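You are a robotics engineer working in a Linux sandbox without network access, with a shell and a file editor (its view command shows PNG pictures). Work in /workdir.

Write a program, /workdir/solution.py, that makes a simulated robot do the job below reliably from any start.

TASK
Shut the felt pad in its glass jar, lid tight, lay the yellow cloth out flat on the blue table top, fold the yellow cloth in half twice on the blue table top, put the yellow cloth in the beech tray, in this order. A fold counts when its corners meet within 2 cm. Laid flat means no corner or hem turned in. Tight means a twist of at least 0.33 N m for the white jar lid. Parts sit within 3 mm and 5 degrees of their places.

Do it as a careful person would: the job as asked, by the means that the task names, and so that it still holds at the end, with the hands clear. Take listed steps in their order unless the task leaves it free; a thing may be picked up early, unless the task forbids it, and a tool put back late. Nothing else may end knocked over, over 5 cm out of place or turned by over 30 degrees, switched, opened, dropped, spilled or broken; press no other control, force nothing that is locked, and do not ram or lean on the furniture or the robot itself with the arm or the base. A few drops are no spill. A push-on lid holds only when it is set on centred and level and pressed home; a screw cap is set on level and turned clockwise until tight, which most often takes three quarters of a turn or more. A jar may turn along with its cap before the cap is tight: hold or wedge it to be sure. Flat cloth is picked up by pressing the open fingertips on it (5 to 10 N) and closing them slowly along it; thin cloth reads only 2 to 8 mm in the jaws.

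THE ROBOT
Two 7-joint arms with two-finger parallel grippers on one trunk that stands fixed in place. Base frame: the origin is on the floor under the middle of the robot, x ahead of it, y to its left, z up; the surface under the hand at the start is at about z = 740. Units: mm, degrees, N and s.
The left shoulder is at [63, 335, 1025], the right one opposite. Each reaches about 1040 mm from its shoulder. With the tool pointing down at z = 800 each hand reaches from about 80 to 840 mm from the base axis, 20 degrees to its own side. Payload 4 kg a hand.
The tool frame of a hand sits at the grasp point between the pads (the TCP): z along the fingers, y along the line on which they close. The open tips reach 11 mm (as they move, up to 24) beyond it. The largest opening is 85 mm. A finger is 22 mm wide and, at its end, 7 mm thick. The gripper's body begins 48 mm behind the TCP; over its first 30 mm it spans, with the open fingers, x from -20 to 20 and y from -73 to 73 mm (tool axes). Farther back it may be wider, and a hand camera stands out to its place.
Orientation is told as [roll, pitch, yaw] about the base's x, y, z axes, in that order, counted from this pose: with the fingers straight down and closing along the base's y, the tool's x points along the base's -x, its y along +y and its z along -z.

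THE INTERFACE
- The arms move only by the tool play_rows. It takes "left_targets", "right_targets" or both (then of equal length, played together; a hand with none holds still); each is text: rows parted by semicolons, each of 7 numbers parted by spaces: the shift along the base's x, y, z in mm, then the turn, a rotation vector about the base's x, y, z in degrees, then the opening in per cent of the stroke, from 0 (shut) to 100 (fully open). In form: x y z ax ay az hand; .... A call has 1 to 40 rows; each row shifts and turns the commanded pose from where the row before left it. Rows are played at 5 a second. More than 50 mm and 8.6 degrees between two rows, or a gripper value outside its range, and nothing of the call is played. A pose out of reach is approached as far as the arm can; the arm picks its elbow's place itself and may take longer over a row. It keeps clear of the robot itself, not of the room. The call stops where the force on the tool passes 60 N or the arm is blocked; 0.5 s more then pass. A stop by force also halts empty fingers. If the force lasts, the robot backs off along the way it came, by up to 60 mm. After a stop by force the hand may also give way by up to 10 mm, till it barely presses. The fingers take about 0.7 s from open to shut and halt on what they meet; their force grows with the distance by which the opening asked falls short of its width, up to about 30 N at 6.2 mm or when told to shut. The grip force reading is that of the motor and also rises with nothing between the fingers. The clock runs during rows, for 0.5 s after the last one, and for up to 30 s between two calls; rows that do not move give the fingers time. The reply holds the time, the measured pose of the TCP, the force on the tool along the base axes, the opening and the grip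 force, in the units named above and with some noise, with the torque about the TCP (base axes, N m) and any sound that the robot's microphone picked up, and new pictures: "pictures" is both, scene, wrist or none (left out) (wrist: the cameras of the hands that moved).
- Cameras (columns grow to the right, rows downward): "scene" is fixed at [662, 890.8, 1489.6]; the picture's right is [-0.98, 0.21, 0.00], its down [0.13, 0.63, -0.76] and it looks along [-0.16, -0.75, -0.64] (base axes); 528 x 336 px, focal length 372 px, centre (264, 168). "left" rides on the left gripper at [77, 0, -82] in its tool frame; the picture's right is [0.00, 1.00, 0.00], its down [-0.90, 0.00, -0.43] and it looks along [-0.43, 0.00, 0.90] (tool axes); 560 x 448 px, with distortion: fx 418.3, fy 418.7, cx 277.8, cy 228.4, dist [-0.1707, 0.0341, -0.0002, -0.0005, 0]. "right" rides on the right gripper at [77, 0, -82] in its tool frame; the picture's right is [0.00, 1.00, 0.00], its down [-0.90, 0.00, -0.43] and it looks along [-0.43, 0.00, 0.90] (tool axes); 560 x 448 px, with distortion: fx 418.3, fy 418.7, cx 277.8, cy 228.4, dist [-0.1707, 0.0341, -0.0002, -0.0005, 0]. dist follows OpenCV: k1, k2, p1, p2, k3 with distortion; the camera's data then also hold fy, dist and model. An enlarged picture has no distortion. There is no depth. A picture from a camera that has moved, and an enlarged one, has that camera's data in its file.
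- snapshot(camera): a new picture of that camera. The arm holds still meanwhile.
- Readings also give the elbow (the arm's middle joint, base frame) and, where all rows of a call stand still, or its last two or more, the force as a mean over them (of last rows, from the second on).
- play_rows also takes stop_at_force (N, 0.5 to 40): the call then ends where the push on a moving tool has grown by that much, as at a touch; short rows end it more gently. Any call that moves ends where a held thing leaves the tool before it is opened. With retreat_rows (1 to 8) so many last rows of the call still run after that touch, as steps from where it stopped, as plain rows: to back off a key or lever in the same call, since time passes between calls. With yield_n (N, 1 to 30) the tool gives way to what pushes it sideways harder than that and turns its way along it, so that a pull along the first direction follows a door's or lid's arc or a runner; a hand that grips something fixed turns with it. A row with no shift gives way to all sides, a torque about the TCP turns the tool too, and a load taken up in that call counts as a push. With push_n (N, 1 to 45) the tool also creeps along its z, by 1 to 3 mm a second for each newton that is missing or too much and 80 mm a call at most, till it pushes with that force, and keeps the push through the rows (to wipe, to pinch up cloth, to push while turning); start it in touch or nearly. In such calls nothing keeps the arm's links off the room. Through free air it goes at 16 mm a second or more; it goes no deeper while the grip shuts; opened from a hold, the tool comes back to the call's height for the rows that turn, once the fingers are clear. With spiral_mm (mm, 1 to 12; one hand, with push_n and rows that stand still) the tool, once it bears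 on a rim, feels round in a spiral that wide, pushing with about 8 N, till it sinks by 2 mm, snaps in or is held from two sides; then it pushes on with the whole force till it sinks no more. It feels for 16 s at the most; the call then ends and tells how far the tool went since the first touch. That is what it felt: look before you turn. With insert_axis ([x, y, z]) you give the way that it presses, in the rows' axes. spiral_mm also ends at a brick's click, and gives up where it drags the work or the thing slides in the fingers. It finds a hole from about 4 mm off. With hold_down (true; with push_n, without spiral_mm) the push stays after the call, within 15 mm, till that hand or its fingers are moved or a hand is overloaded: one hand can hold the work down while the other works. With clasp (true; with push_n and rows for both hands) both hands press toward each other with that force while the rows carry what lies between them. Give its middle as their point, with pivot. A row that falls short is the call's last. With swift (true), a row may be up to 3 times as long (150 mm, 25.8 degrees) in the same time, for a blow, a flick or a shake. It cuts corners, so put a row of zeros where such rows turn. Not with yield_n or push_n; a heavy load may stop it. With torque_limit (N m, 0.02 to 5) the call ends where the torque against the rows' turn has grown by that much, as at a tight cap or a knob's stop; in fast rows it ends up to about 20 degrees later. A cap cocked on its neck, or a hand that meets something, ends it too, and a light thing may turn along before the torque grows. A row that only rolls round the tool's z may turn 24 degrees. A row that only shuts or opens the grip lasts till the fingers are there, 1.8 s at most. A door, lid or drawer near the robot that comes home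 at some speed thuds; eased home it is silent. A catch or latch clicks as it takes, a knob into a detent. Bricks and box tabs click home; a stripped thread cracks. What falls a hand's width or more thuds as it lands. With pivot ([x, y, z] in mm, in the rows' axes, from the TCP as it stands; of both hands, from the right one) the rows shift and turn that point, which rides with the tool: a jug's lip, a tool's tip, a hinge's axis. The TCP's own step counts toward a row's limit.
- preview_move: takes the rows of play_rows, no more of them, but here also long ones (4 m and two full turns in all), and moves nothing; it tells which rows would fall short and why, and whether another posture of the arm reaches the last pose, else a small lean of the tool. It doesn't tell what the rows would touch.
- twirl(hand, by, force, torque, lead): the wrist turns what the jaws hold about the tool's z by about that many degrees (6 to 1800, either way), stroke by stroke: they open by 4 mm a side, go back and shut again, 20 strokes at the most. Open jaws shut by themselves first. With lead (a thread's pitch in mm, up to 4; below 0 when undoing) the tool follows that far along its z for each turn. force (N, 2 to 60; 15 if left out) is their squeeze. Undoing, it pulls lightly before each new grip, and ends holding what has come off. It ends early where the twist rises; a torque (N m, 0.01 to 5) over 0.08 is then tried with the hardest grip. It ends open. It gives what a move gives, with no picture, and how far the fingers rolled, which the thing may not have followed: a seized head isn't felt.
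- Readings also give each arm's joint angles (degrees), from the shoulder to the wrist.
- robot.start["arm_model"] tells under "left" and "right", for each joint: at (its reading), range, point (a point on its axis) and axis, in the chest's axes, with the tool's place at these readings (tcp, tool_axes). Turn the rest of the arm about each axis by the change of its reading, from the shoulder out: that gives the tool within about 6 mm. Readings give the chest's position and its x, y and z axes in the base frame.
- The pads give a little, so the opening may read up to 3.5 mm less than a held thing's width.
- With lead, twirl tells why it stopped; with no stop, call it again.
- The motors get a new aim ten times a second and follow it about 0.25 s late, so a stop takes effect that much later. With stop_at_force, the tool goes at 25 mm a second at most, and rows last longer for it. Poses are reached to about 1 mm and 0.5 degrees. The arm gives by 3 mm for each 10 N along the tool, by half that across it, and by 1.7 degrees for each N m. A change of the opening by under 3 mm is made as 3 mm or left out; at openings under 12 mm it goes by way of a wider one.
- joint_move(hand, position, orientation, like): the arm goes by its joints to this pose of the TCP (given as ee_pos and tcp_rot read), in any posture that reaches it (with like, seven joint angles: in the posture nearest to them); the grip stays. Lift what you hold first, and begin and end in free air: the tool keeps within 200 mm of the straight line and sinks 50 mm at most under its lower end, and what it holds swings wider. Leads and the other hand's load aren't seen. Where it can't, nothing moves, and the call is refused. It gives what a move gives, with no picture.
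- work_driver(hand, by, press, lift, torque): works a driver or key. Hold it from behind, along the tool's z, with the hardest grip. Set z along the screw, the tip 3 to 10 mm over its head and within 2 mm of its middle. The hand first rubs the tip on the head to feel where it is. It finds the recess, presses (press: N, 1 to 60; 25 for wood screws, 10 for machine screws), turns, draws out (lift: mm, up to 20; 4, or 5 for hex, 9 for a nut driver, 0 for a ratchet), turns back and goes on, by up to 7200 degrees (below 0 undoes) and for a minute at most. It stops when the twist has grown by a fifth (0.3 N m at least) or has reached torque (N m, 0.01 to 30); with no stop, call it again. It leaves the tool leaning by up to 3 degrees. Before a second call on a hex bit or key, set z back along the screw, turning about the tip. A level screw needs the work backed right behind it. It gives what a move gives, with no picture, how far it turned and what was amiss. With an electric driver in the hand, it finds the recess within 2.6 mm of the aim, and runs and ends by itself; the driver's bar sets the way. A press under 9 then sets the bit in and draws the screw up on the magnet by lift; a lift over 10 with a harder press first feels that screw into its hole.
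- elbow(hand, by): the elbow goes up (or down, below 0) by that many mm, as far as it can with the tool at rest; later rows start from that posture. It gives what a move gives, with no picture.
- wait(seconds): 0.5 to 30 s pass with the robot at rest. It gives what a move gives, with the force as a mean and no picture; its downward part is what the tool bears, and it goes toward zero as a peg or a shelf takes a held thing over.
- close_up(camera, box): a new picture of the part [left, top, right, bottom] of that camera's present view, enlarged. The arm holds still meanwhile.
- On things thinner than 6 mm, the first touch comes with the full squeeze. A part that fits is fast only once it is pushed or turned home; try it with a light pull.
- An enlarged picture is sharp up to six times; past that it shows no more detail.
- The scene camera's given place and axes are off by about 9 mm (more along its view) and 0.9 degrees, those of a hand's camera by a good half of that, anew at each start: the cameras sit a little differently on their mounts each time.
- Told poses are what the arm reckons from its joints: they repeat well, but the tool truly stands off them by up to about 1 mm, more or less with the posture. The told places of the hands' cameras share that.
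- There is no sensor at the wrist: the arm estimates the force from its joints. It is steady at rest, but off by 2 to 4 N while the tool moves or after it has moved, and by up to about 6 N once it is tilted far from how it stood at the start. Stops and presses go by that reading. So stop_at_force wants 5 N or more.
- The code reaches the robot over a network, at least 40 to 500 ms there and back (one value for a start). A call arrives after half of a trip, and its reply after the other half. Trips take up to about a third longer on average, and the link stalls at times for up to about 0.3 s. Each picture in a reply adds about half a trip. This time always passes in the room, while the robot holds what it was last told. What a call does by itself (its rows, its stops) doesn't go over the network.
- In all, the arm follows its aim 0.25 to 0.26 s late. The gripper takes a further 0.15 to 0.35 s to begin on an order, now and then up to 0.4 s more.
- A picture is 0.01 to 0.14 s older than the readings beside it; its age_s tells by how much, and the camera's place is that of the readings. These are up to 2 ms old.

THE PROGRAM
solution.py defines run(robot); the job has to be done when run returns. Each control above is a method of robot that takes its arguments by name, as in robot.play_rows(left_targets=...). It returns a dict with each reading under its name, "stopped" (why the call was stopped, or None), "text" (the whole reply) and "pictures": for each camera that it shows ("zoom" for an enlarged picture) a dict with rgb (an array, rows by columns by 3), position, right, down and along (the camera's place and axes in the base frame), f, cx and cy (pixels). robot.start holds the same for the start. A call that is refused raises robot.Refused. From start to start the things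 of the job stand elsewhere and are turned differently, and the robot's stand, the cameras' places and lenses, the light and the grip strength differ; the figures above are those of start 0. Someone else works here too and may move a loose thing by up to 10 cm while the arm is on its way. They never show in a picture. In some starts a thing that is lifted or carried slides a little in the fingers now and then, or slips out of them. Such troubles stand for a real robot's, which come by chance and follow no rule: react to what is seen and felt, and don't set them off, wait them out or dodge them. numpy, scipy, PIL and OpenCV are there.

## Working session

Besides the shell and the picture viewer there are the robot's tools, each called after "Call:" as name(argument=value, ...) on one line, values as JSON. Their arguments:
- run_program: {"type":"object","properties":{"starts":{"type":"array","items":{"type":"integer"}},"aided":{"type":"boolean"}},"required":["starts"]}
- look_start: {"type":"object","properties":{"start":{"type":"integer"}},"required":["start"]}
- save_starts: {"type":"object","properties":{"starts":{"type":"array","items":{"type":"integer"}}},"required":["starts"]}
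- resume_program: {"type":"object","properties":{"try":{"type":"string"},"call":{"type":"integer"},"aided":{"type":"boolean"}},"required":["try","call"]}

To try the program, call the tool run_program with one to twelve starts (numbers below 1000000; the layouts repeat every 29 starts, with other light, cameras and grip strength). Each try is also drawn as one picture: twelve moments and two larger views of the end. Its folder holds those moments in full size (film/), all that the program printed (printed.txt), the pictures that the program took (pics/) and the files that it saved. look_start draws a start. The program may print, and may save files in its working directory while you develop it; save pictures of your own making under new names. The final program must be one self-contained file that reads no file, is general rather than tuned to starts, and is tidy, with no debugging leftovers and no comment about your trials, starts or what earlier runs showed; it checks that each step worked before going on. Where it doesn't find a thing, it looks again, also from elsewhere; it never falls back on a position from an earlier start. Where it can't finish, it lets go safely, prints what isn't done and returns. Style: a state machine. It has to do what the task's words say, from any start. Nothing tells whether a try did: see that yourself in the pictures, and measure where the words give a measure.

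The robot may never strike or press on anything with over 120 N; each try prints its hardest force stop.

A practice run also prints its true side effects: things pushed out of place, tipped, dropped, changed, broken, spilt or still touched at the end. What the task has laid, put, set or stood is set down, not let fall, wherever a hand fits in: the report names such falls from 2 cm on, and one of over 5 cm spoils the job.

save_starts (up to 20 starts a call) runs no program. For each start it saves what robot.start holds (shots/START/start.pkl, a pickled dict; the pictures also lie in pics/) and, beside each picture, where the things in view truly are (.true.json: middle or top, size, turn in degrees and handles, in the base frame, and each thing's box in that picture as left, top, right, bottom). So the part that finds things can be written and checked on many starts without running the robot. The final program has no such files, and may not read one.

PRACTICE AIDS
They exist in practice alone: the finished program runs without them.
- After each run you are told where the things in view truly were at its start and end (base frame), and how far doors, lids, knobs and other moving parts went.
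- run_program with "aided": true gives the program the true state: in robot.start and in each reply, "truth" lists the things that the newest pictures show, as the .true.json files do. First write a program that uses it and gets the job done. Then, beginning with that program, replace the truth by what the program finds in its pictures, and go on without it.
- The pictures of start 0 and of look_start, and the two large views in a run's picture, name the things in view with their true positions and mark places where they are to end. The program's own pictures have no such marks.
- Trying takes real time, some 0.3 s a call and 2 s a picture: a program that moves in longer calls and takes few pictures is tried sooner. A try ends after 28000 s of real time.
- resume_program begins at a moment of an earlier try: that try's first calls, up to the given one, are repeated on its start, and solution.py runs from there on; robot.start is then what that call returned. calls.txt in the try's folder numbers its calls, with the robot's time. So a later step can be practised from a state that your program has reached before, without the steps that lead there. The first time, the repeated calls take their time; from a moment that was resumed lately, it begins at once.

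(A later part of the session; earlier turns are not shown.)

View /workdir/out/m.png

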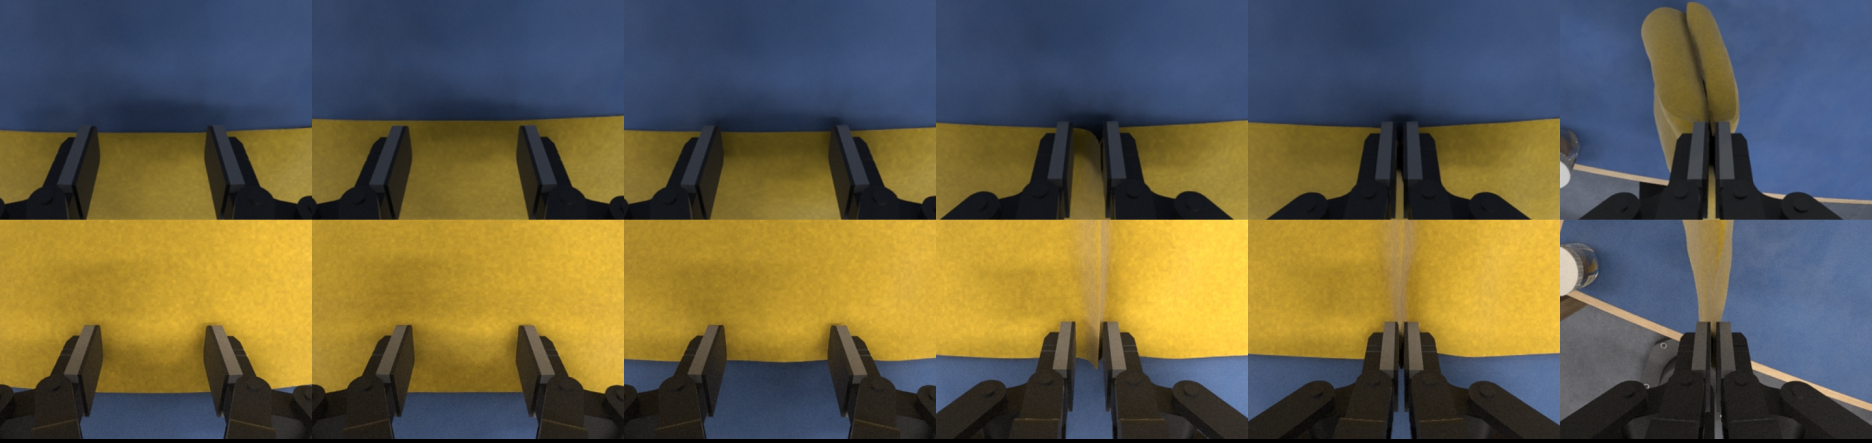

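```bash
cd /workdir && wc -l src/*.py && cat src/g_cloth.py
```

```text
   415 src/a_base.py
   143 src/b_view.py
   115 src/c_shape.py
   362 src/d_plan.py
   139 src/dev.py
   196 src/e_cell.py
   105 src/exp1.py
    37 src/exp10.py
    62 src/exp11.py
    45 src/exp12.py
    19 src/exp13.py
    98 src/exp2.py
    32 src/exp3.py
     6 src/exp4.py
    10 src/exp5.py
    19 src/exp6.py
    16 src/exp7.py
    24 src/exp8.py
    27 src/exp9.py
    32 src/explib.py
    55 src/explib4.py
   277 src/f_jar.py
   349 src/g_cloth.py
   154 src/h_job.py
     1 src/p.py
  2738 total


# ---------------------------------------------------------------- the cloth

PEEL, PEEL_AT, PEEL_N, INSET = 18.0, 8.0, 3.0, 5.0
PEEKAT = lambda cloth, tag: None
VARIANT = dict(corner=dict(outer=14.0), lay=dict(glide=45.0, short=16.0, smooth=12.0, ahead=6.0, pitch=36.0),
               fold1=dict(pitch=-48.0), fold2=dict(pitch=-48.0, graze=8.0, drags=(180.0, 140.0, 100.0)))
REGRIP = 4.0


def is_flat(outline):
    """Whether the outline is that of the whole cloth, with no corner or hem turned in."""
    corners = outline.corners()
    rim = [xy for k in range(4) for xy in np.linspace(corners[k - 1], corners[k], 9)]
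    return bool(outline.whole and outline.share > 0.99 and np.abs(sides_of(corners) - np.tile(CLOTH, 2) - 1.5).max() < 10.0
                and min(outline.depth(xy) for xy in rim) > -7.0)


def fold_miss(outline, long, short):
    """Roughly by how much the corners of a folded cloth miss each other, told by how much larger its outline is than
    `long` by `short`, where `short` is the halved side."""
    sides = sides_of(outline.corners())
    return min(max(np.hypot(2.0 * max(0.0, sides[k + 1] - short), max(0.0, sides[[k, k - 2]].max() - long)),
                   np.hypot(2.0 * max(0.0, sides[k - 1] - short), 0.0), long - sides[[k, k - 2]].min(),
                   short - sides[[k + 1, k - 1]].min()) for k in (0, 1))


def dog_ears(outline):
    """The corners that are turned in, of a cloth that lies almost flat."""
    corners = outline.corners()
    ways = [unit(unit(corners[k - 1] - corners[k]) + unit(corners[k - 3] - corners[k])) for k in range(4)]
    return [Corner(xy, left_of(inward), inward, inset=0.0, exact=True) for xy, inward in zip(corners, ways)
            if outline.share > 0.9 and outline.depth(xy) < -5.5]


def edge_corner(outline, index, sense, chord):
    along = unit(outline.way(index, sense) + chord)
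    return Corner(outline.points[index], along, sense * left_of(along))


def tip_corner(outline, index):
    inward = turned(outline.way(index, 1), outline.angle(index) / 2)
    return Corner(outline.points[index], turned(inward, 45.0), turned(inward, -45.0), 45.0)


def spreading_choices(outline, table, trail):
    """Pairs of places to take a crumpled cloth by, with their worth and whether the cloth is slack between them.
    Best are the two ends of a whole edge, next a square corner and a point far along its edge, last any two tips.
    What trailed in the last lay hung free, so its corners are true ones, and single."""
    points, count = outline.points, len(outline.points)
    tips = [i for i in outline.tips() if table.margin(points[i]) > 0.0]
    square = {i: np.exp(-((outline.angle(i) - 90.0) / 22.0) ** 2) for i in tips}
    fresh = {i: np.clip(1.0 - ((points[i] - points) @ trail).max() / 220.0, 0.0, 1.0) if trail is not None else 0.0 for i in tips}
    for i, j in itertools.permutations(tips, 2):
        chord, arc = points[j] - points[i], outline.stretch(i, 1, 0.0, 2.0 * ((j - i) % count))
        bow = np.abs((arc - points[i]) @ left_of(unit(chord))).max()
        if CLOTH[1] - 55.0 < norm(chord) < CLOTH[0] + 14.0 and bow < 45.0:
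            worth = 2.4 + square[i] + square[j] + 0.7 * (fresh[i] + fresh[j]) - np.abs(CLOTH - 5.0 - norm(chord)).min() / 60.0 - bow / 50.0
            yield worth, [edge_corner(outline, i, 1, unit(chord)), edge_corner(outline, j, -1, -unit(chord))], False
    for i, sense in itertools.product(tips, (1, -1)):
        end = (i + sense * int(outline.straight(i, sense) / 2)) % count
        length = norm(points[end] - points[i])
        flap = np.radians(np.clip(2.0 * outline.angle(end) - 180.0, 1.0, 90.0))
        length = min(length, CLOTH[1]) - 15.0 - max(0.0, min((CLOTH.mean() - length) * np.cos(flap), HEM / np.tan(flap)))
        if length > 150.0 and outline.share < 0.8:
            far = (i + sense * int(length / 2)) % count
            chord = unit(points[far] - points[i])
            yield (square[i] * (0.8 + 1.5 * length / CLOTH[0] + fresh[i]),
                   [edge_corner(outline, i, sense, chord), edge_corner(outline, far, -sense, -chord)], False)
    for i, j in itertools.combinations(tips, 2):
        apart = norm(points[i] - points[j])
        if 175.0 < apart < 400.0:
            worth = 0.3 + 0.3 * (square[i] + square[j]) + 0.4 * (square[i] * fresh[i] + square[j] * fresh[j])
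            yield worth, [tip_corner(outline, i), tip_corner(outline, j)], True


class ClothWork:
    """Pinches the cloth up, lets it hang, and lays it down again: flat, folded, or in the tray."""

    def __init__(self, cell):
        self.cell, self.arms = cell, cell.arms
        self.chance = np.random.default_rng(1)
        self.trail = None
        self.shares = []
        self.size = self.crease = None
        self.expected = None

    def zone(self):
        """The free part of the top, between the jar at its left end and the tray."""
        cell, top = self.cell, self.cell.top
        left = max([-top.half[0] + 30.0] + [top.local(xy)[0] + 68.0 for disc, xy in cell.places.items() if disc is SHUT_JAR])
        right = top.local(cell.tray.corners)[:, 0].min() - 12.0
        left = min(left, right - 425.0)
        return Patch(top.point((left + right) / 2, 0.0), top.u, np.array([(right - left) / 2, top.half[1] - 22.0]))

    def look(self, level=TOP + 2.0):
        cell = self.cell
        near = next(xy for xy in (self.expected, cell.outline and cell.outline.middle, self.zone().centre) if xy is not None)
        self.expected = None
        return cell.look_at_cloth(near, level)

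    def rehearse(self, route):
        """Whether the robot itself finds that the hands can go from rest along this route, and back."""
        cell, top = self.cell, self.cell.top
        cell.retire()
        return self.arms.can_play({side: top.way(side, self.arms.pose(side), first.raised(70.0), PINCH)
                                   + [Step(poses[side]) for poses in route] + top.way(side, route[-1][side], top.rest(side))[:2]
                                   for side, first in route[0].items()})

    def pick(self, plans):
        """The first of the plans that passes its rehearsal, or None."""
        return next((plan for plan in itertools.islice(plans, 8)
                     if self.rehearse([plan.carry.holds, *plan.lift, *plan.run])), None)

    def plan(self, outline, corners, lay):
        return self.pick(plans_to_lay(self.cell.table(), self.zone(), outline, corners, lay))

    def set_on(self, poses, gap):
        """Takes the hands to just above these poses on the cloth."""
        if not self.cell.travel({side: pose.raised(70.0) for side, pose in poses.items()}, gap):
            raise Trouble("the hands can't get to the cloth")
        self.arms.go({side: [Step(pose.raised(12.0), speed=150.0)] for side, pose in poses.items()}, tolerance=12.0)

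    def press(self, holds):
        """Presses the open fingertips down on the cloth."""
        arms = self.arms
        free = {side: arms.force(side)[2] for side in holds}
        for rows in (9, 4, 4):
            arms.play({side: [Step(rows=rows)] for side in holds}, push_n=8.0, insert_axis=DOWN)
            if all(arms.force(side)[2] > min(6.5, free[side] + 5.5) for side in holds):
                break

    def bare(self, side, hold):
        """Slides the upper of two loose layers in from their edge, and brings the fingers back over the lower one."""
        arms, inward = self.arms, at(unit(hold.lean), 0.0)
        arms.play({side: [Step(hold.shifted(inward * PEEL_AT + 8.0 * UP), speed=100.0)]})
        arms.play({side: [Step(rows=9)]}, push_n=PEEL_N + arms.force(side)[2], insert_axis=DOWN)
        PEEKAT(self, 'on')
        arms.play({side: [Step(arms.pose(side).shifted(inward * PEEL), speed=25.0), Step(rows=1)]}, push_n=PEEL_N + 1.0, insert_axis=DOWN)
        PEEKAT(self, 'peeled')
        arms.play({side: [Step(arms.pose(side).raised(14.0), speed=100.0), Step(hold.raised(12.0), speed=100.0)]})

    def pinch(self, holds):
        """Presses the open fingertips on the cloth and closes them along it. Of two loose layers they have to draw the
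        lower one, for that takes the upper one with it."""
        arms = self.arms
        self.set_on(holds, PINCH)
        for side, hold in holds.items():
            if hold.loose:
                self.bare(side, hold)
        self.press(holds)
        PEEKAT(self, 'pressed')
        arms.play({side: [Step(hold.gathered(arms.pose(side), 14.0), 14.0, rows=6, ramp=True), Step(rows=2)]
                   for side, hold in holds.items()}, push_n=8.0, insert_axis=DOWN)
        PEEKAT(self, 'half')
        arms.play({side: [Step(gap=0.0), Step(arms.pose(side).raised(5.0), rows=3), Step(rows=2)] for side in holds})
        self.squeeze(holds)
        PEEKAT(self, 'shut')
        if not self.holds_all(holds):
            self.release({side: -hold.closing for side, hold in holds.items()})
            raise Trouble("the fingers caught no cloth")

    def squeeze(self, sides):
        """The fingers halt on bunched cloth, which then gives way; they are eased and shut again till they are firm."""
        arms = self.arms
        for _ in range(3):
            slack = [side for side in sides if arms.grip(side) < 17.0]
            if slack:
                arms.play({side: [Step(gap=max(REGRIP, arms.gap(side) + 1.0)), Step(gap=0.0), Step(arms.pose(side).raised(1.5), rows=2)] for side in slack})

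    def holds_all(self, holds):
        return all(self.arms.gap(side) > 1.2 for side in holds)

    def follow(self, route, speed, pictures="none"):
        """Goes along a route with the cloth; a hand that loses it on the way goes on all the same."""
        ways = {side: [Step(poses[side], speed=speed) for poses in route] for side in route[0]}
        if pictures != "none":
            ways = {side: way + [Step(rows=3)] for side, way in ways.items()}
        for _ in range(3):
            stopped = self.arms.play(ways, pictures=pictures)
            if not stopped:
                return
            if "left the tool" not in stopped:
                break
            side = next(iter(ways))
            gaps = [norm(step.pose.p - self.arms.pose(side).p) for step in ways[side] if step.pose]
            ways = {side: way[int(np.argmin(gaps)):] for side, way in ways.items()}
        raise Trouble(stopped)

    def release(self, outward, opening=PINCH, strokes=()):
        """Opens the fingers on the top with the inner one still, so that the outer one strokes the hem out."""
        arms = self.arms
        arms.play({side: [Step(rows=4)] for side in outward}, push_n=4.0, insert_axis=DOWN)
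        shrunk = tip_length(0.0) - tip_length(opening)
        arms.play({side: [Step(arms.pose(side).shifted(at(way * opening / 2, 0.0) + shrunk * arms.pose(side).axes[:, 2]),
                               opening, rows=6, ramp=True), Step(rows=2)] for side, way in outward.items()},
                  push_n=4.0, insert_axis=DOWN)
        PEEKAT(self, 'opened')
        for stroke in strokes:
            arms.play({side: [Step(arms.pose(side).shifted(at(shift, 0.0)), speed=30.0), Step(rows=1)] for side, shift in stroke.items()},
                      push_n=6.0, insert_axis=DOWN)
        arms.play({side: [Step(arms.pose(side).raised(70.0), speed=150.0)] for side in outward})

    def slip_off(self, sides):
        """Opens leaning fingers a little, the lower one staying where it is, and draws them back off the fold."""
        ways = {}
        for side in sides:
            pose = self.arms.pose(side)
            opened = pose.shifted(pose.axes[:, 1] * np.sign(pose.axes[2, 1]) * 10.0)
            clear = opened.shifted(-40.0 * pose.axes[:, 2])
            ways[side] = [Step(opened, 24.0, rows=4, ramp=True), Step(rows=2), Step(clear, speed=50.0), Step(clear.raised(50.0))]
        self.arms.play(ways)
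        PEEKAT(self, 'opened')

    def stretch(self, plan):
        """Moves the hands apart till the cloth is taut between them; returns the way down for that span."""
        carry, lay, arms = plan.carry, plan.lay, self.arms
        height = TOP + lay.tail + 70.0
        wide = replace(carry, spread=lay.span / carry.span)
        out = np.diff([carry.points(plan.hub)["left"], wide.points(plan.hub)["left"]], axis=0)[0]
        leans = wide.poses(wide.points(plan.hub), height)
        self.follow([{side: leans[side].shifted(at(out * k, 0.0)) for side, k in zip(SIDES, (-1, 1))}], 200.0)
        arms.play({side: [Step(leans[side], speed=20.0)] for side in SIDES}, stop_at_force=5.0)
        tips = [arms.pose(side).p + arms.pose(side).axes @ carry.holds[side].tip for side in SIDES]
        carry.spread = (norm(tips[0] - tips[1]) - 4.0) / carry.span
        runs = (carry.run(replace(plan.lane, start=plan.lane.start + shift, edge=plan.lane.edge + shift), lay)
                for shift in np.outer([0.0, 1.0, -1.0], unit(out) * (lay.span - carry.span * carry.spread) / 2))
        run = next(filter(None, runs), None)
        if run is None:
            raise Trouble("the cloth can't be laid at this span")
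        return run

    def lay_down(self, plan):
        """Takes the cloth up and lays it out along the plan's lane."""
        carry, lane = plan.carry, plan.lane
        self.pinch(carry.holds)
        self.follow(plan.lift, 220.0)
        run = self.stretch(plan) if plan.lay.span > carry.span > 0.0 else plan.run
        self.follow(run[:1], 180.0)
        self.arms.call("wait", seconds=0.8)
        PEEKAT(self, 'hung')
        if plan.lay.graze:
            self.follow(run[1:3], 100.0)
            PEEKAT(self, 'grazed')
        self.follow(run[3 if plan.lay.graze else 1:4], 160.0)
        PEEKAT(self, 'glide')
        self.follow(run[4:], 60.0)
        PEEKAT(self, 'landed')
        middle = np.mean([pose.p[:2] for pose in run[-1].values()], axis=0)
        across = left_of(lane.way)
        strokes = [{side: lane.way * plan.lay.ahead + across * np.sign(across @ (pose.p[:2] - middle)) * plan.lay.smooth
                    for side, pose in run[-1].items()}] if plan.lay.smooth else []
        if plan.lay.pitch < 0.0:
            self.slip_off(carry.holds)
        else:
            self.release({side: -turned(hold.closing, carry.turn) if hold.gather else lane.way for side, hold in carry.holds.items()},
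                         PINCH, strokes)
        self.trail, self.expected = lane.way, lane.edge + lane.way * plan.lay.length / 2

    def sweep(self, corners, outline):
        """Opens the fingers on the cloth at each of the corners, so that the outer one strokes a dog-ear out."""
        for corner in corners:
            for holds in sorted(pinches(self.cell.table(), [corner], outline, 1.0), key=cost_of):
                (side, hold), = holds.items()
                shut = hold.gathered(hold, 0.0)
                if self.rehearse([{side: shut}, {side: hold.shifted(at(-10.0 * hold.closing, 0.0))}]):
                    self.set_on({side: shut}, 0.0)
                    self.press(holds)
                    self.release({side: -hold.closing}, 70.0)
                    break

    def spread_out(self, outline):
        """One round of opening the cloth up. After rounds that gained nothing, it is shaken up by one tip."""
        table, zone, plans = self.cell.table(), self.zone(), []
        self.shares.append(outline.share)
        near_misses = sum(share > 0.85 for share in self.shares)
        stuck = near_misses > 8 or len(self.shares) > 3 and max(self.shares[-3:]) < min(self.shares[-4] + 0.04, 0.8)
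        whim = 2.5 if near_misses > 3 and outline.share > 0.85 else 0.3
        choices = [(worth + self.chance.uniform(0.0, whim if worth > 2.6 else 0.3), corners, slack)
                   for worth, corners, slack in spreading_choices(outline, table, self.trail)]
        for worth, corners, slack in sorted([] if stuck else choices, key=lambda choice: -choice[0])[:14]:
            if plans and (len(plans) > 2 or worth < max(plan[0] for plan in plans)):
                break
            apart = norm(corners[0].point - corners[1].point)
            whole = apart > CLOTH[1] - 28.0 and not slack
            length = CLOTH.sum() - min(CLOTH, key=lambda side: abs(side - apart)) if whole else CLOTH[0]
            if whole and outline.share > 0.7:
                corners = [replace(corner, **VARIANT["corner"]) for corner in corners]
            for span in (370.0, 290.0) if slack else (378.0, 0.0) if whole else (0.0,):
                lay = Lay(zone, length, min(max(apart, span) + 70.0 * (not whole), 390.0), corners[0].outer + (HEM - 7.0) * ray(corners[0].angle * whole)[0],
                          span=span, fussy=0.3 if slack else 1.0, **(VARIANT["lay"] if whole else {}))
                plan = self.plan(outline, corners, lay)
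                if plan:
                    plans.append((worth - plan.cost / 130.0, plan))
                    break
        if not plans:
            self.shares.clear()
            return self.drag(outline, self.chance.permutation(outline.tips()))
        self.lay_down(max(plans, key=lambda plan: plan[0])[1])

    def drag(self, outline, tips):
        """Lifts the cloth with one hand by the first of these tips that can be had, and lays it along the front."""
        table, zone = self.cell.table(), self.zone()
        front = Patch(zone.point(0.0, -50.0), zone.u, zone.half - [0.0, 50.0])
        for index in tips:
            corners = [tip_corner(outline, index)]
            plan = table.margin(corners[0].point) > -25.0 and self.plan(outline, corners, Lay(front, CLOTH[0], 200.0, fussy=0.2))
            if plan:
                return self.lay_down(plan)
        raise Trouble("no part of the cloth can be pinched")

    def shove(self, outline):
        """Takes the tip of the heap that lies nearest to the small things over to the heap's far side."""
        cell = self.cell
        things = np.array(list(cell.places.values()))
        zone = self.zone()
        back = Patch(zone.point(zone.half[0] - 120.0, 60.0), zone.u, np.array([120.0, zone.half[1] - 60.0]))
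        for index in sorted(outline.tips(), key=lambda i: cdist(outline.points[i:i + 1], things).min()):
            corners = [tip_corner(outline, index)]
            plan = self.plan(outline, corners, Lay(back, 200.0, 150.0, fussy=0.2))
            if plan:
                return self.lay_down(plan)
        raise Trouble("the cloth can't be got out of the way")

    def fold(self, outline, sides, crease, bias):
        """Lifts the cloth by both ends of its middle line, so that the halves hang evenly, and lays it down so.
        The lower half takes the longer way round the fingers, so it is given `bias` more. Tells whether there was a way."""
        plans = [plans_to_fold(self.cell.table(), self.zone(), self.cell.tray, outline, k, crease) for k in sides]
        plan = self.pick(heapq.merge(*plans))
        if plan is None:
            return False
        upper = at(turned(-plan.lane.way, -plan.carry.turn), 0.0)
        plan.carry.holds = {side: hold.shifted(upper * bias) for side, hold in plan.carry.holds.items()}
        self.lay_down(plan)
        self.size, self.crease, self.trail = (plan.lay.width, plan.lay.length), plan.lane.way, None
        return True

    def tow(self, outline, tows_from):
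        """Takes the folded cloth by its last crease and draws it along. Tells whether there was a way."""
        for holds, route, way in routes_to_tow(self.cell.table(), outline, self.crease, tows_from)[:6]:
            if self.rehearse([holds, *route]):
                self.pinch(holds)
                self.follow(route[:-1], 130.0)
                self.follow(route[-1:], 60.0)
                self.release(dict.fromkeys(holds, way), 34.0)
                self.crease, self.expected = way, next(iter(route[-1].values())).p[:2] - 55.0 * way
                return True
        return False
```

```bash
cd /workdir && cat src/d_plan.py
```

```text
# ---------------------------------------------------------------- planning a lay

PINCH = 50.0  # the opening with which the fingers are set on the cloth
GATHER = 18.0  # how far the hand follows the outer finger in, so that the inner one stands still
HEM = 66.0  # the cloth between its edge and the inner finger
SCOOP = 35.0  # how much of the folded cloth the fingers scoop up
TRAIL = 145.0  # how far behind the hand the point lies that drawn cloth turns about
ROLL, CREST, TUG = 12.0, 100.0, 100.0
LEANS = [(a, b) for a in range(-72, 73, 12) for b in range(-60, 61, 12) if np.hypot(a, b) < 74]


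@dataclass
class Pinch(Pose):
    """Open fingertips on the cloth: the way that they gather it, how far the hand follows, the place where they
    end up holding it, that point of the tool, and the corner's `loose` and `roll`."""
    closing: np.ndarray = None
    gather: float = 0.0
    point: np.ndarray = None
    tip: np.ndarray = None
    loose: bool = False
    roll: float = 0.0

    def gathered(self, pose, gap):
        """Where the hand that stands at `pose` is to be when its fingers have closed to `gap`."""
        tips = pose.p + pose.axes @ [self.tip[0], 0.0, tip_length(PINCH)] + at(self.closing * self.gather, 0.0)
        return Pose(tips, pose.heading, pose.lean + self.closing * self.roll).carrying([self.tip[0], 0.0, tip_length(gap)])


def pinch_offers(corner, outline, sense, fussy):
    """Ways to pinch the cloth at a corner, with the camera to one side (sense 1 or -1) of the closing line.
    The hand leans only across that line, so that both fingertips touch."""
    slides = sorted(itertools.product(range(0, 61, 6), range(0, 31, 6)), key=norm)
    gather = GATHER * (corner.outer > -PINCH / 2)
    offers = []
    for angle in corner.angle + np.array([0.0] if corner.exact else [0.0, 15.0, -15.0, 30.0, -30.0, 45.0, -45.0, 67.0, -67.0, 90.0]):
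        c, s = ray(angle)
        closing = c * corner.inward + s * corner.along
        first = corner.point + corner.along * (corner.inset + abs(s) * PINCH / 2) + corner.inward * (corner.outer + abs(c) * PINCH / 2)
        spots = (first + a * corner.along + b * corner.inward for a, b in slides)
        spot = next((p for p in spots if corner.exact or min(outline.depth(p + k * closing * PINCH / 2) for k in (-1, 1)) > 2.0), None)
        if spot is None:
            continue
        heading = bearing(closing) + 90.0 * sense
        for tilt in np.arange(-48.0, 49.0, 8.0):
            if corner.loose and tilt * ray(heading) @ corner.along < 15.0:
                continue
            edge = -11.0 * np.sign(tilt)
            cost = 0.5 * abs(tilt) + fussy * abs(angle - corner.angle) + 0.5 * norm(spot - first)
            pinch = Pinch(at(spot, TOP + 1.0), heading, ray(heading) * tilt + closing * corner.roll / 2, cost, closing, gather,
                          spot + closing * gather, np.array([edge, 0.0, tip_length(0.0)]), corner.loose, corner.roll)
            offers.append(pinch.carrying([edge, 0.0, tip_length(PINCH)]))
    return offers


def pinches(table, corners, outline, fussy):
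    """All the sets of pinches, by hand, with which one or two corners can be taken."""
    offers = [{sense: pinch_offers(corner, outline, sense, fussy) for sense in (1, -1)} for corner in corners]
    found = (table.choose({side: offer[sense] for side, offer, sense in zip(sides, offers, senses)}, PINCH)
             for sides in itertools.permutations(SIDES, len(corners))
             for senses in itertools.product((1, -1), repeat=len(corners)))
    return [holds for holds in found if holds]


def cost_of(poses):
    return sum(pose.cost for pose in poses.values())


def unwinds(first, second):
    """Whether a wrist would have to go the long way round between two sets of poses."""
    return any(abs(spin(side, second[side]) - spin(side, pose)) > 150.0 for side, pose in first.items())


@dataclass
class Lane:
    """Where cloth is laid: the hands start above `start` and go along `way`; its trailing edge ends at `edge`."""
    start: np.ndarray
    edge: np.ndarray
    way: np.ndarray
    over_edge: bool
    cost: float


@dataclass
class Lay:
    """What is to be done with the cloth: it is `length` long, `head` of it in the fingers or ahead of them, and `width`
    wide, and is to lie on the `floor` within `area`; the hands may first pull it taut, `span` apart at the most."""
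    area: Patch
    length: float
    width: float
    head: float = HEM
    span: float = 0.0
    fussy: float = 1.0
    glide: float = 34.0
    back: float = 0.0
    smooth: float = 0.0
    ahead: float = 0.0
    short: float = 20.0
    pitch: float = 0.0
    graze: float = 0.0
    drags: tuple = (90.0, 50.0, 20.0)

    @property
    def tail(self):
        return self.length - self.head

    def lanes(self, table):
        area = self.area
        for angle in np.arange(0.0, 360.0, 22.5):
            way = turned(area.u, angle)
            over_edge = bool(way @ table.v > 0.99)
            for drag in (0.0,) if over_edge else self.drags:
                length = self.length + drag
                slack = area.half - (np.abs(ray(angle)) * length + np.abs(ray(angle + 90.0)) * self.width) / 2
                if slack.min() < 0.0:
                    continue
                for u, v in itertools.product(*(np.linspace(-s, s, 1 + 2 * int(np.ceil(s / 70))) for s in slack)):
                    edge = area.point(u, v) - way * (length / 2 - drag)
                    back = table.local(edge)[1] + table.half[1] + 22.0 if over_edge else drag or 115.0
                    cost = (0.0 if over_edge else 23.0 + 0.3 * (self.drags[0] - drag)) + 8.0 * (np.abs([u, v]) >= slack).sum()
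                    yield Lane(edge - way * back, edge, way, over_edge, cost + 0.01 * np.hypot(u, v))


@dataclass
class Carry:
    """Cloth in one or both hands. The line between them is to be turned by `turn`, and made `spread` times as long."""
    table: Table
    holds: dict
    turn: float
    spread: float = 1.0

    @property
    def middle(self):
        return np.mean([hold.point for hold in self.holds.values()], axis=0)

    @property
    def span(self):
        return 2.0 * norm(next(iter(self.holds.values())).point - self.middle)

    def points(self, middle, short=0.0):
        """The places of the hands round a middle, with `short` degrees of the turn still to come."""
        return {side: middle + turned(hold.point - self.middle, self.turn - short) * self.spread
                for side, hold in self.holds.items()}

    def poses(self, points, z, short=0.0, opening=0.0, pitch=(0.0, 0.0)):
        """Poses that hold the cloth at these points, the fingers pointing as nearly `pitch` off straight down as may be.
        With an opening, they are to let go there: the fingertips' lowest corner is at z, and either finger has that much room."""
        offers, touching = {}, opening > 0.0
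        for side, hold in self.holds.items():
            heading = hold.heading + self.turn - short
            first = hold.lean @ ray(hold.heading)
            wanted = norm(pitch) * np.sign(pitch @ left_of(ray(heading)))
            offers[side] = []
            for a, b in LEANS:
                cost = 0.5 * abs(a) + 0.2 * abs(a - first) + (1.5 if touching else 0.7) * abs(b - wanted)
                pose = Pose(at(points[side], z), heading, turned(np.array([a, b], float), heading), cost)
                rise = 11.0 * abs(pose.axes[2, 0]) + hold.tip[0] * pose.axes[2, 0] + 8.0 * abs(pose.axes[2, 1])
                offers[side].append(pose.carrying(hold.tip - pose.axes[2] * rise * touching))
        return self.table.choose(offers, 2.0 * opening)

    def route(self, marks):
        """Poses for each of the marks, or None if one is out of reach or a wrist would have to unwind on the way."""
        found = []
        for mark in marks:
            poses = self.poses(*mark)
            if not poses or found and unwinds(found[-1], poses):
                return None
            found.append(poses)
        return found

    def lift(self, hub, lay):
        """Up from the top and round, till the cloth hangs free over the hub."""
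        height = lay.tail + 70.0
        parts = np.linspace(0.0, 1.0, 2 + int(abs(self.turn) / 30.0 + 1.0))
        return self.route((self.points(self.middle + (hub - self.middle) * part, short),
                           TOP + 60.0 + (height - 60.0) * min(1.0, 1.6 * part), short)
                          for part, short in zip(parts, self.turn * (1.0 - parts)))

    def run(self, lane, lay):
        """From hanging free, down along the lane to the floor. The cloth's end brushes the floor first, or its edge."""
        if lane.over_edge:
            hang = min(200.0, lay.tail - 50.0)
            marks = [(lane.start, hang), (lane.start + lane.way * 0.85 * hang, lay.glide + 6.0)]
        else:
            graze = max(60.0, norm(lane.edge - lane.start) - 30.0) if lay.graze else 60.0
            marks = [(lane.start, lay.tail + 12.0 + lay.graze), (lane.start + lane.way * graze, lay.tail - 18.0 + lay.graze)]
        marks = [(self.points(xy), TOP + z) for xy, z in [(lane.start, lay.tail + 70.0), *marks]]
        pitch = lane.way * lay.pitch
        marks.append((self.points(lane.edge + lane.way * (lay.tail - lay.short)), TOP + lay.glide, 0.0, 0.0, pitch))
        end = self.points(lane.edge + lane.way * (lay.tail - lay.back))
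        if lay.pitch:
            marks.append((end, TOP + 5.0, 0.0, 1.0, pitch))
        return self.route(marks + [(end, TOP + 5.0, 0.0, PINCH)] * (lay.pitch >= 0.0))


def strain(side, xy):
    """Roughly how many degrees the hand has to lean to get there."""
    return max(0.0, norm(xy - SHOULDER[side][:2]) - 660.0) / 5.0


@dataclass(eq=False)
class Plan:
    lay: Lay
    carry: Carry
    lane: Lane
    hub: np.ndarray
    cost: float
    lift: list = None
    run: list = None

    def __lt__(self, other):
        return self.cost < other.cost

    @property
    def wide(self):
        """The carry with the hands as far apart as they may come."""
        return replace(self.carry, spread=max(1.0, self.lay.span / max(self.carry.span, 1.0)))


def drafts(table, zone, outline, corners, lay):
    """Pairings of pinches and lanes, with a first guess of their cost.
    A held hem comes out flat only if it lands the same side up as it lay, which is what sets the turn."""
    spots, lanes = zone.grid(30.0, -110.0).reshape(-1, 2), list(lay.lanes(table))
    for holds in pinches(table, corners, outline, lay.fussy):
        points = [hold.point for hold in holds.values()]
        body = corners[0].inward if len(points) == 1 else left_of(unit(points[1] - points[0]))
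        bodies = [body * np.sign(body @ (outline.middle - points[0]))] if next(iter(holds.values())).gather else [body, -body]
        hub = min(spots, key=lambda xy: max(norm(xy - SHOULDER[side][:2]) for side in holds) + 0.3 * norm(xy - zone.centre))
        for lane, body in itertools.product(lanes, bodies):
            turn = wrap(bearing(-lane.way) - bearing(body))
            plan = Plan(lay, Carry(table, holds, turn), lane, hub, cost_of(holds) + lane.cost + abs(turn) / 9.0)
            strains = [strain(side, xy) for middle in (lane.start, lane.edge + lane.way * lay.tail)
                       for side, xy in plan.wide.points(middle).items()]
            if max(strains) < 75.0 and (len(points) == 1 or abs(turn) < 140.0):
                yield replace(plan, cost=plan.cost + 0.5 * sum(strains))


def repriced(plans, surcharge, patience):
    """The plans, which come cheapest first, in the order that they have with a surcharge; None rules a plan out.
    The cheapest so far is given out at the latest when `patience` of them are waiting."""
    waiting = []
    for plan in plans:
        while waiting and (waiting[0].cost <= plan.cost or len(waiting) > patience):
            yield heapq.heappop(waiting)
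        more = surcharge(plan)
        if more is not None:
            plan.cost += more
            heapq.heappush(waiting, plan)
    yield from sorted(waiting)


def plans_to_lay(table, zone, outline, corners, lay, after=lambda plan: 0.0):
    """Ways to take the cloth by the corners and lay it, the cheapest first. `after` tells what a plan costs later on."""
    lifts = {}

    def work_out(plan):
        wide, key = plan.wide, (id(plan.carry.holds), round(plan.carry.turn))
        if key not in lifts:
            lifts[key] = wide.poses(wide.points(plan.hub), TOP + lay.tail + 70.0) and plan.carry.lift(plan.hub, lay)
        plan.lift = lifts[key]
        plan.run = plan.lift and wide.run(plan.lane, lay)
        return 0.5 * cost_of(plan.run[-1]) if plan.run and not unwinds(plan.lift[-1], plan.run[0]) else None

    plans = repriced(sorted(drafts(table, zone, outline, corners, lay)), after, 1000)
    return repriced(itertools.islice(plans, 400), work_out, 14)


def middle_line(corners, k, crease=None):
    """The two ends of the line that halves the k-th side of a rectangle and the opposite one, to be pinched astride.
    If the cloth has a crease toward some way, its layers are loose at the other end."""
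    ends = [(corners[i] + corners[(i + 1) % 4]) / 2 for i in (k, (k + 2) % 4)]
    along = unit(ends[1] - ends[0])
    loose = [crease is not None and way @ crease > 0.0 for way in (along, -along)]
    return [Corner(end, way, left_of(along), inset=INSET if free else 11.0, outer=-PINCH / 2, exact=True, loose=free)
            for end, way, free in zip(ends, (along, -along), loose)]


def plans_to_fold(table, zone, tray, outline, k, crease):
    """Ways to halve the k-th side of the cloth, the cheapest first, with a look ahead to the next step: the pinch for
    the second fold, or if there is a crease already, the way into the tray."""
    corners, costs = outline.corners(), {}
    lengths = sides_of(corners)
    length, width = lengths[[k, k - 2]].mean() / 2, lengths[[k - 1, k - 3]].mean()

    def next_step(plan):
        lane = plan.lane
        key = tuple(np.round(np.concatenate([lane.edge / 30.0, lane.way * 10.0])))
        if key not in costs and crease is None:
            strip = Patch(lane.edge + lane.way * length / 2, left_of(lane.way), np.array([width, length]) / 2).corners
            costs[key] = min(map(cost_of, pinches(table, middle_line(strip, 0), Outline(strip), 3.0)), default=500.0)
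        elif key not in costs:
            hitch = lane.edge + lane.way * (length - SCOOP + TUG)
            found = tows(table, tray, hitch, lane.way, length) if zone.margin(hitch + lane.way * (SCOOP + 25.0)) > 0.0 else ()
            costs[key] = min((tow.cost for tow in found), default=500.0) + 150.0 * lane.over_edge
        return costs[key]

    lay = Lay(zone, length, width, head=PINCH / 2, **VARIANT["fold2" if crease is not None else "fold1"])
    return plans_to_lay(table, zone, outline, middle_line(corners, k, crease), lay, next_step)


@dataclass
class Tow:
    """The places of a hand that draws the folded cloth along, its heights, and by how much the cloth has turned at each."""
    places: np.ndarray
    heights: np.ndarray
    turns: np.ndarray
    cost: float = 0.0


def tugs(hitch, crease, _):
    """A short pull straight on."""
    yield Tow(hitch + np.outer([0.5 * TUG, TUG - 10.0, TUG], crease), TOP + np.array([24.0, 24.0, 7.0]), np.zeros(3))


def tow_to(goal, way, hitch, crease, lead, ahead):
    """The places of a hand that draws the cloth, never pushing it, to arrive along `way`, and the cloth's heading at each.
    It goes `lead` steps straight on, and then aims at the line of arrival, so many mm `ahead`."""
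    places, headings = [hitch], [bearing(crease)]
    while (goal - places[-1]) @ way > 1.0 and len(places) < 24:
        aim = goal - way * max(0.0, (goal - places[-1]) @ way - ahead)
        off = np.clip(wrap(bearing(aim - places[-1]) - headings[-1]), -85.0, 85.0) * (len(places) > lead)
        step = ray(headings[-1] + off) * min(40.0, norm(goal - places[-1]))
        places.append(places[-1] + step)
        headings.append(headings[-1] + wrap(bearing(step + ray(headings[-1]) * TRAIL) - headings[-1]))
    return np.array(places[1:]), np.array(headings[1:])


def tows(top, tray, hitch, crease, length):
    """The ways into the tray, for cloth that is held at `hitch` and trails `length` back from its crease."""
    for way in (tray.u, tray.v, -tray.u, -tray.v):
        rim, goal = tray.centre - way * TRAY_HALF.mean(), tray.centre + way * (length / 2 - SCOOP + 5.0)
        if (rim - hitch) @ way < 20.0 or way @ top.u < 0.6:
            continue
        for lead, ahead in itertools.product(range(5), (50.0, 100.0, 200.0)):
            places, headings = tow_to(goal, way, hitch, crease, lead, ahead)
            over = int(np.argmax((places - rim) @ way > 0.0))
            skew, aside = abs(wrap(headings[over] - bearing(way))), abs((places[over] - rim) @ left_of(way))
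            turns = headings - bearing(crease)
            if norm(places[-1] - goal) < 1.0 and skew < 35.0 and aside < 25.0 and top.margin(places) > 40.0:
                rising = np.interp([tray.margin(xy) for xy in places], [-120.0, -45.0], [24.0, CREST])
                heights = TOP + np.minimum(rising, np.interp(np.linalg.norm(places - goal, axis=1), [0.0, 150.0], [40.0, CREST]))
                heights[-1] = TRAY_FLOOR + 7.0
                yield Tow(places, heights, turns, 0.4 * np.abs(np.diff(turns, prepend=0.0)).sum() + skew + aside + 0.5 * len(places))


def routes_to_tow(table, outline, crease, tows_from):
    """Pinches at the middle of the last crease, with routes along the tows and the way that the cloth then points; the
    cheapest first. The cloth never hangs free, for then its inner layer would slide out."""
    corners, found = outline.corners(), []
    k = min(range(4), key=lambda k: side_corners(corners, k)[0].inward @ crease)
    ends, length = side_corners(corners, k), sides_of(corners)[[k - 1, k - 3]].mean()
    middle = replace(ends[0], point=(ends[0].point + ends[1].point) / 2, inset=0.0, outer=SCOOP - PINCH, exact=True, roll=ROLL)
    for holds in pinches(table, [middle], outline, 1.0):
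        (side, hold), = holds.items()
        for tow in sorted(tows_from(hold.point, -hold.closing, length), key=lambda tow: tow.cost)[:4]:
            carry = Carry(table, holds, tow.turns[-1])
            marks = [({side: xy}, z, carry.turn - turn) for xy, z, turn in zip(tow.places, tow.heights, tow.turns)]
            route = carry.route([({side: hold.point}, max(TOP + 20.0, tow.heights[0] - 30.0), carry.turn), *marks[:-1], (*marks[-1], 34.0)])
            if route:
                found.append((hold.cost + tow.cost + np.mean([cost_of(poses) for poses in route]), holds, route, turned(-hold.closing, carry.turn)))
    return [item[1:] for item in sorted(found, key=lambda item: item[0])]
```

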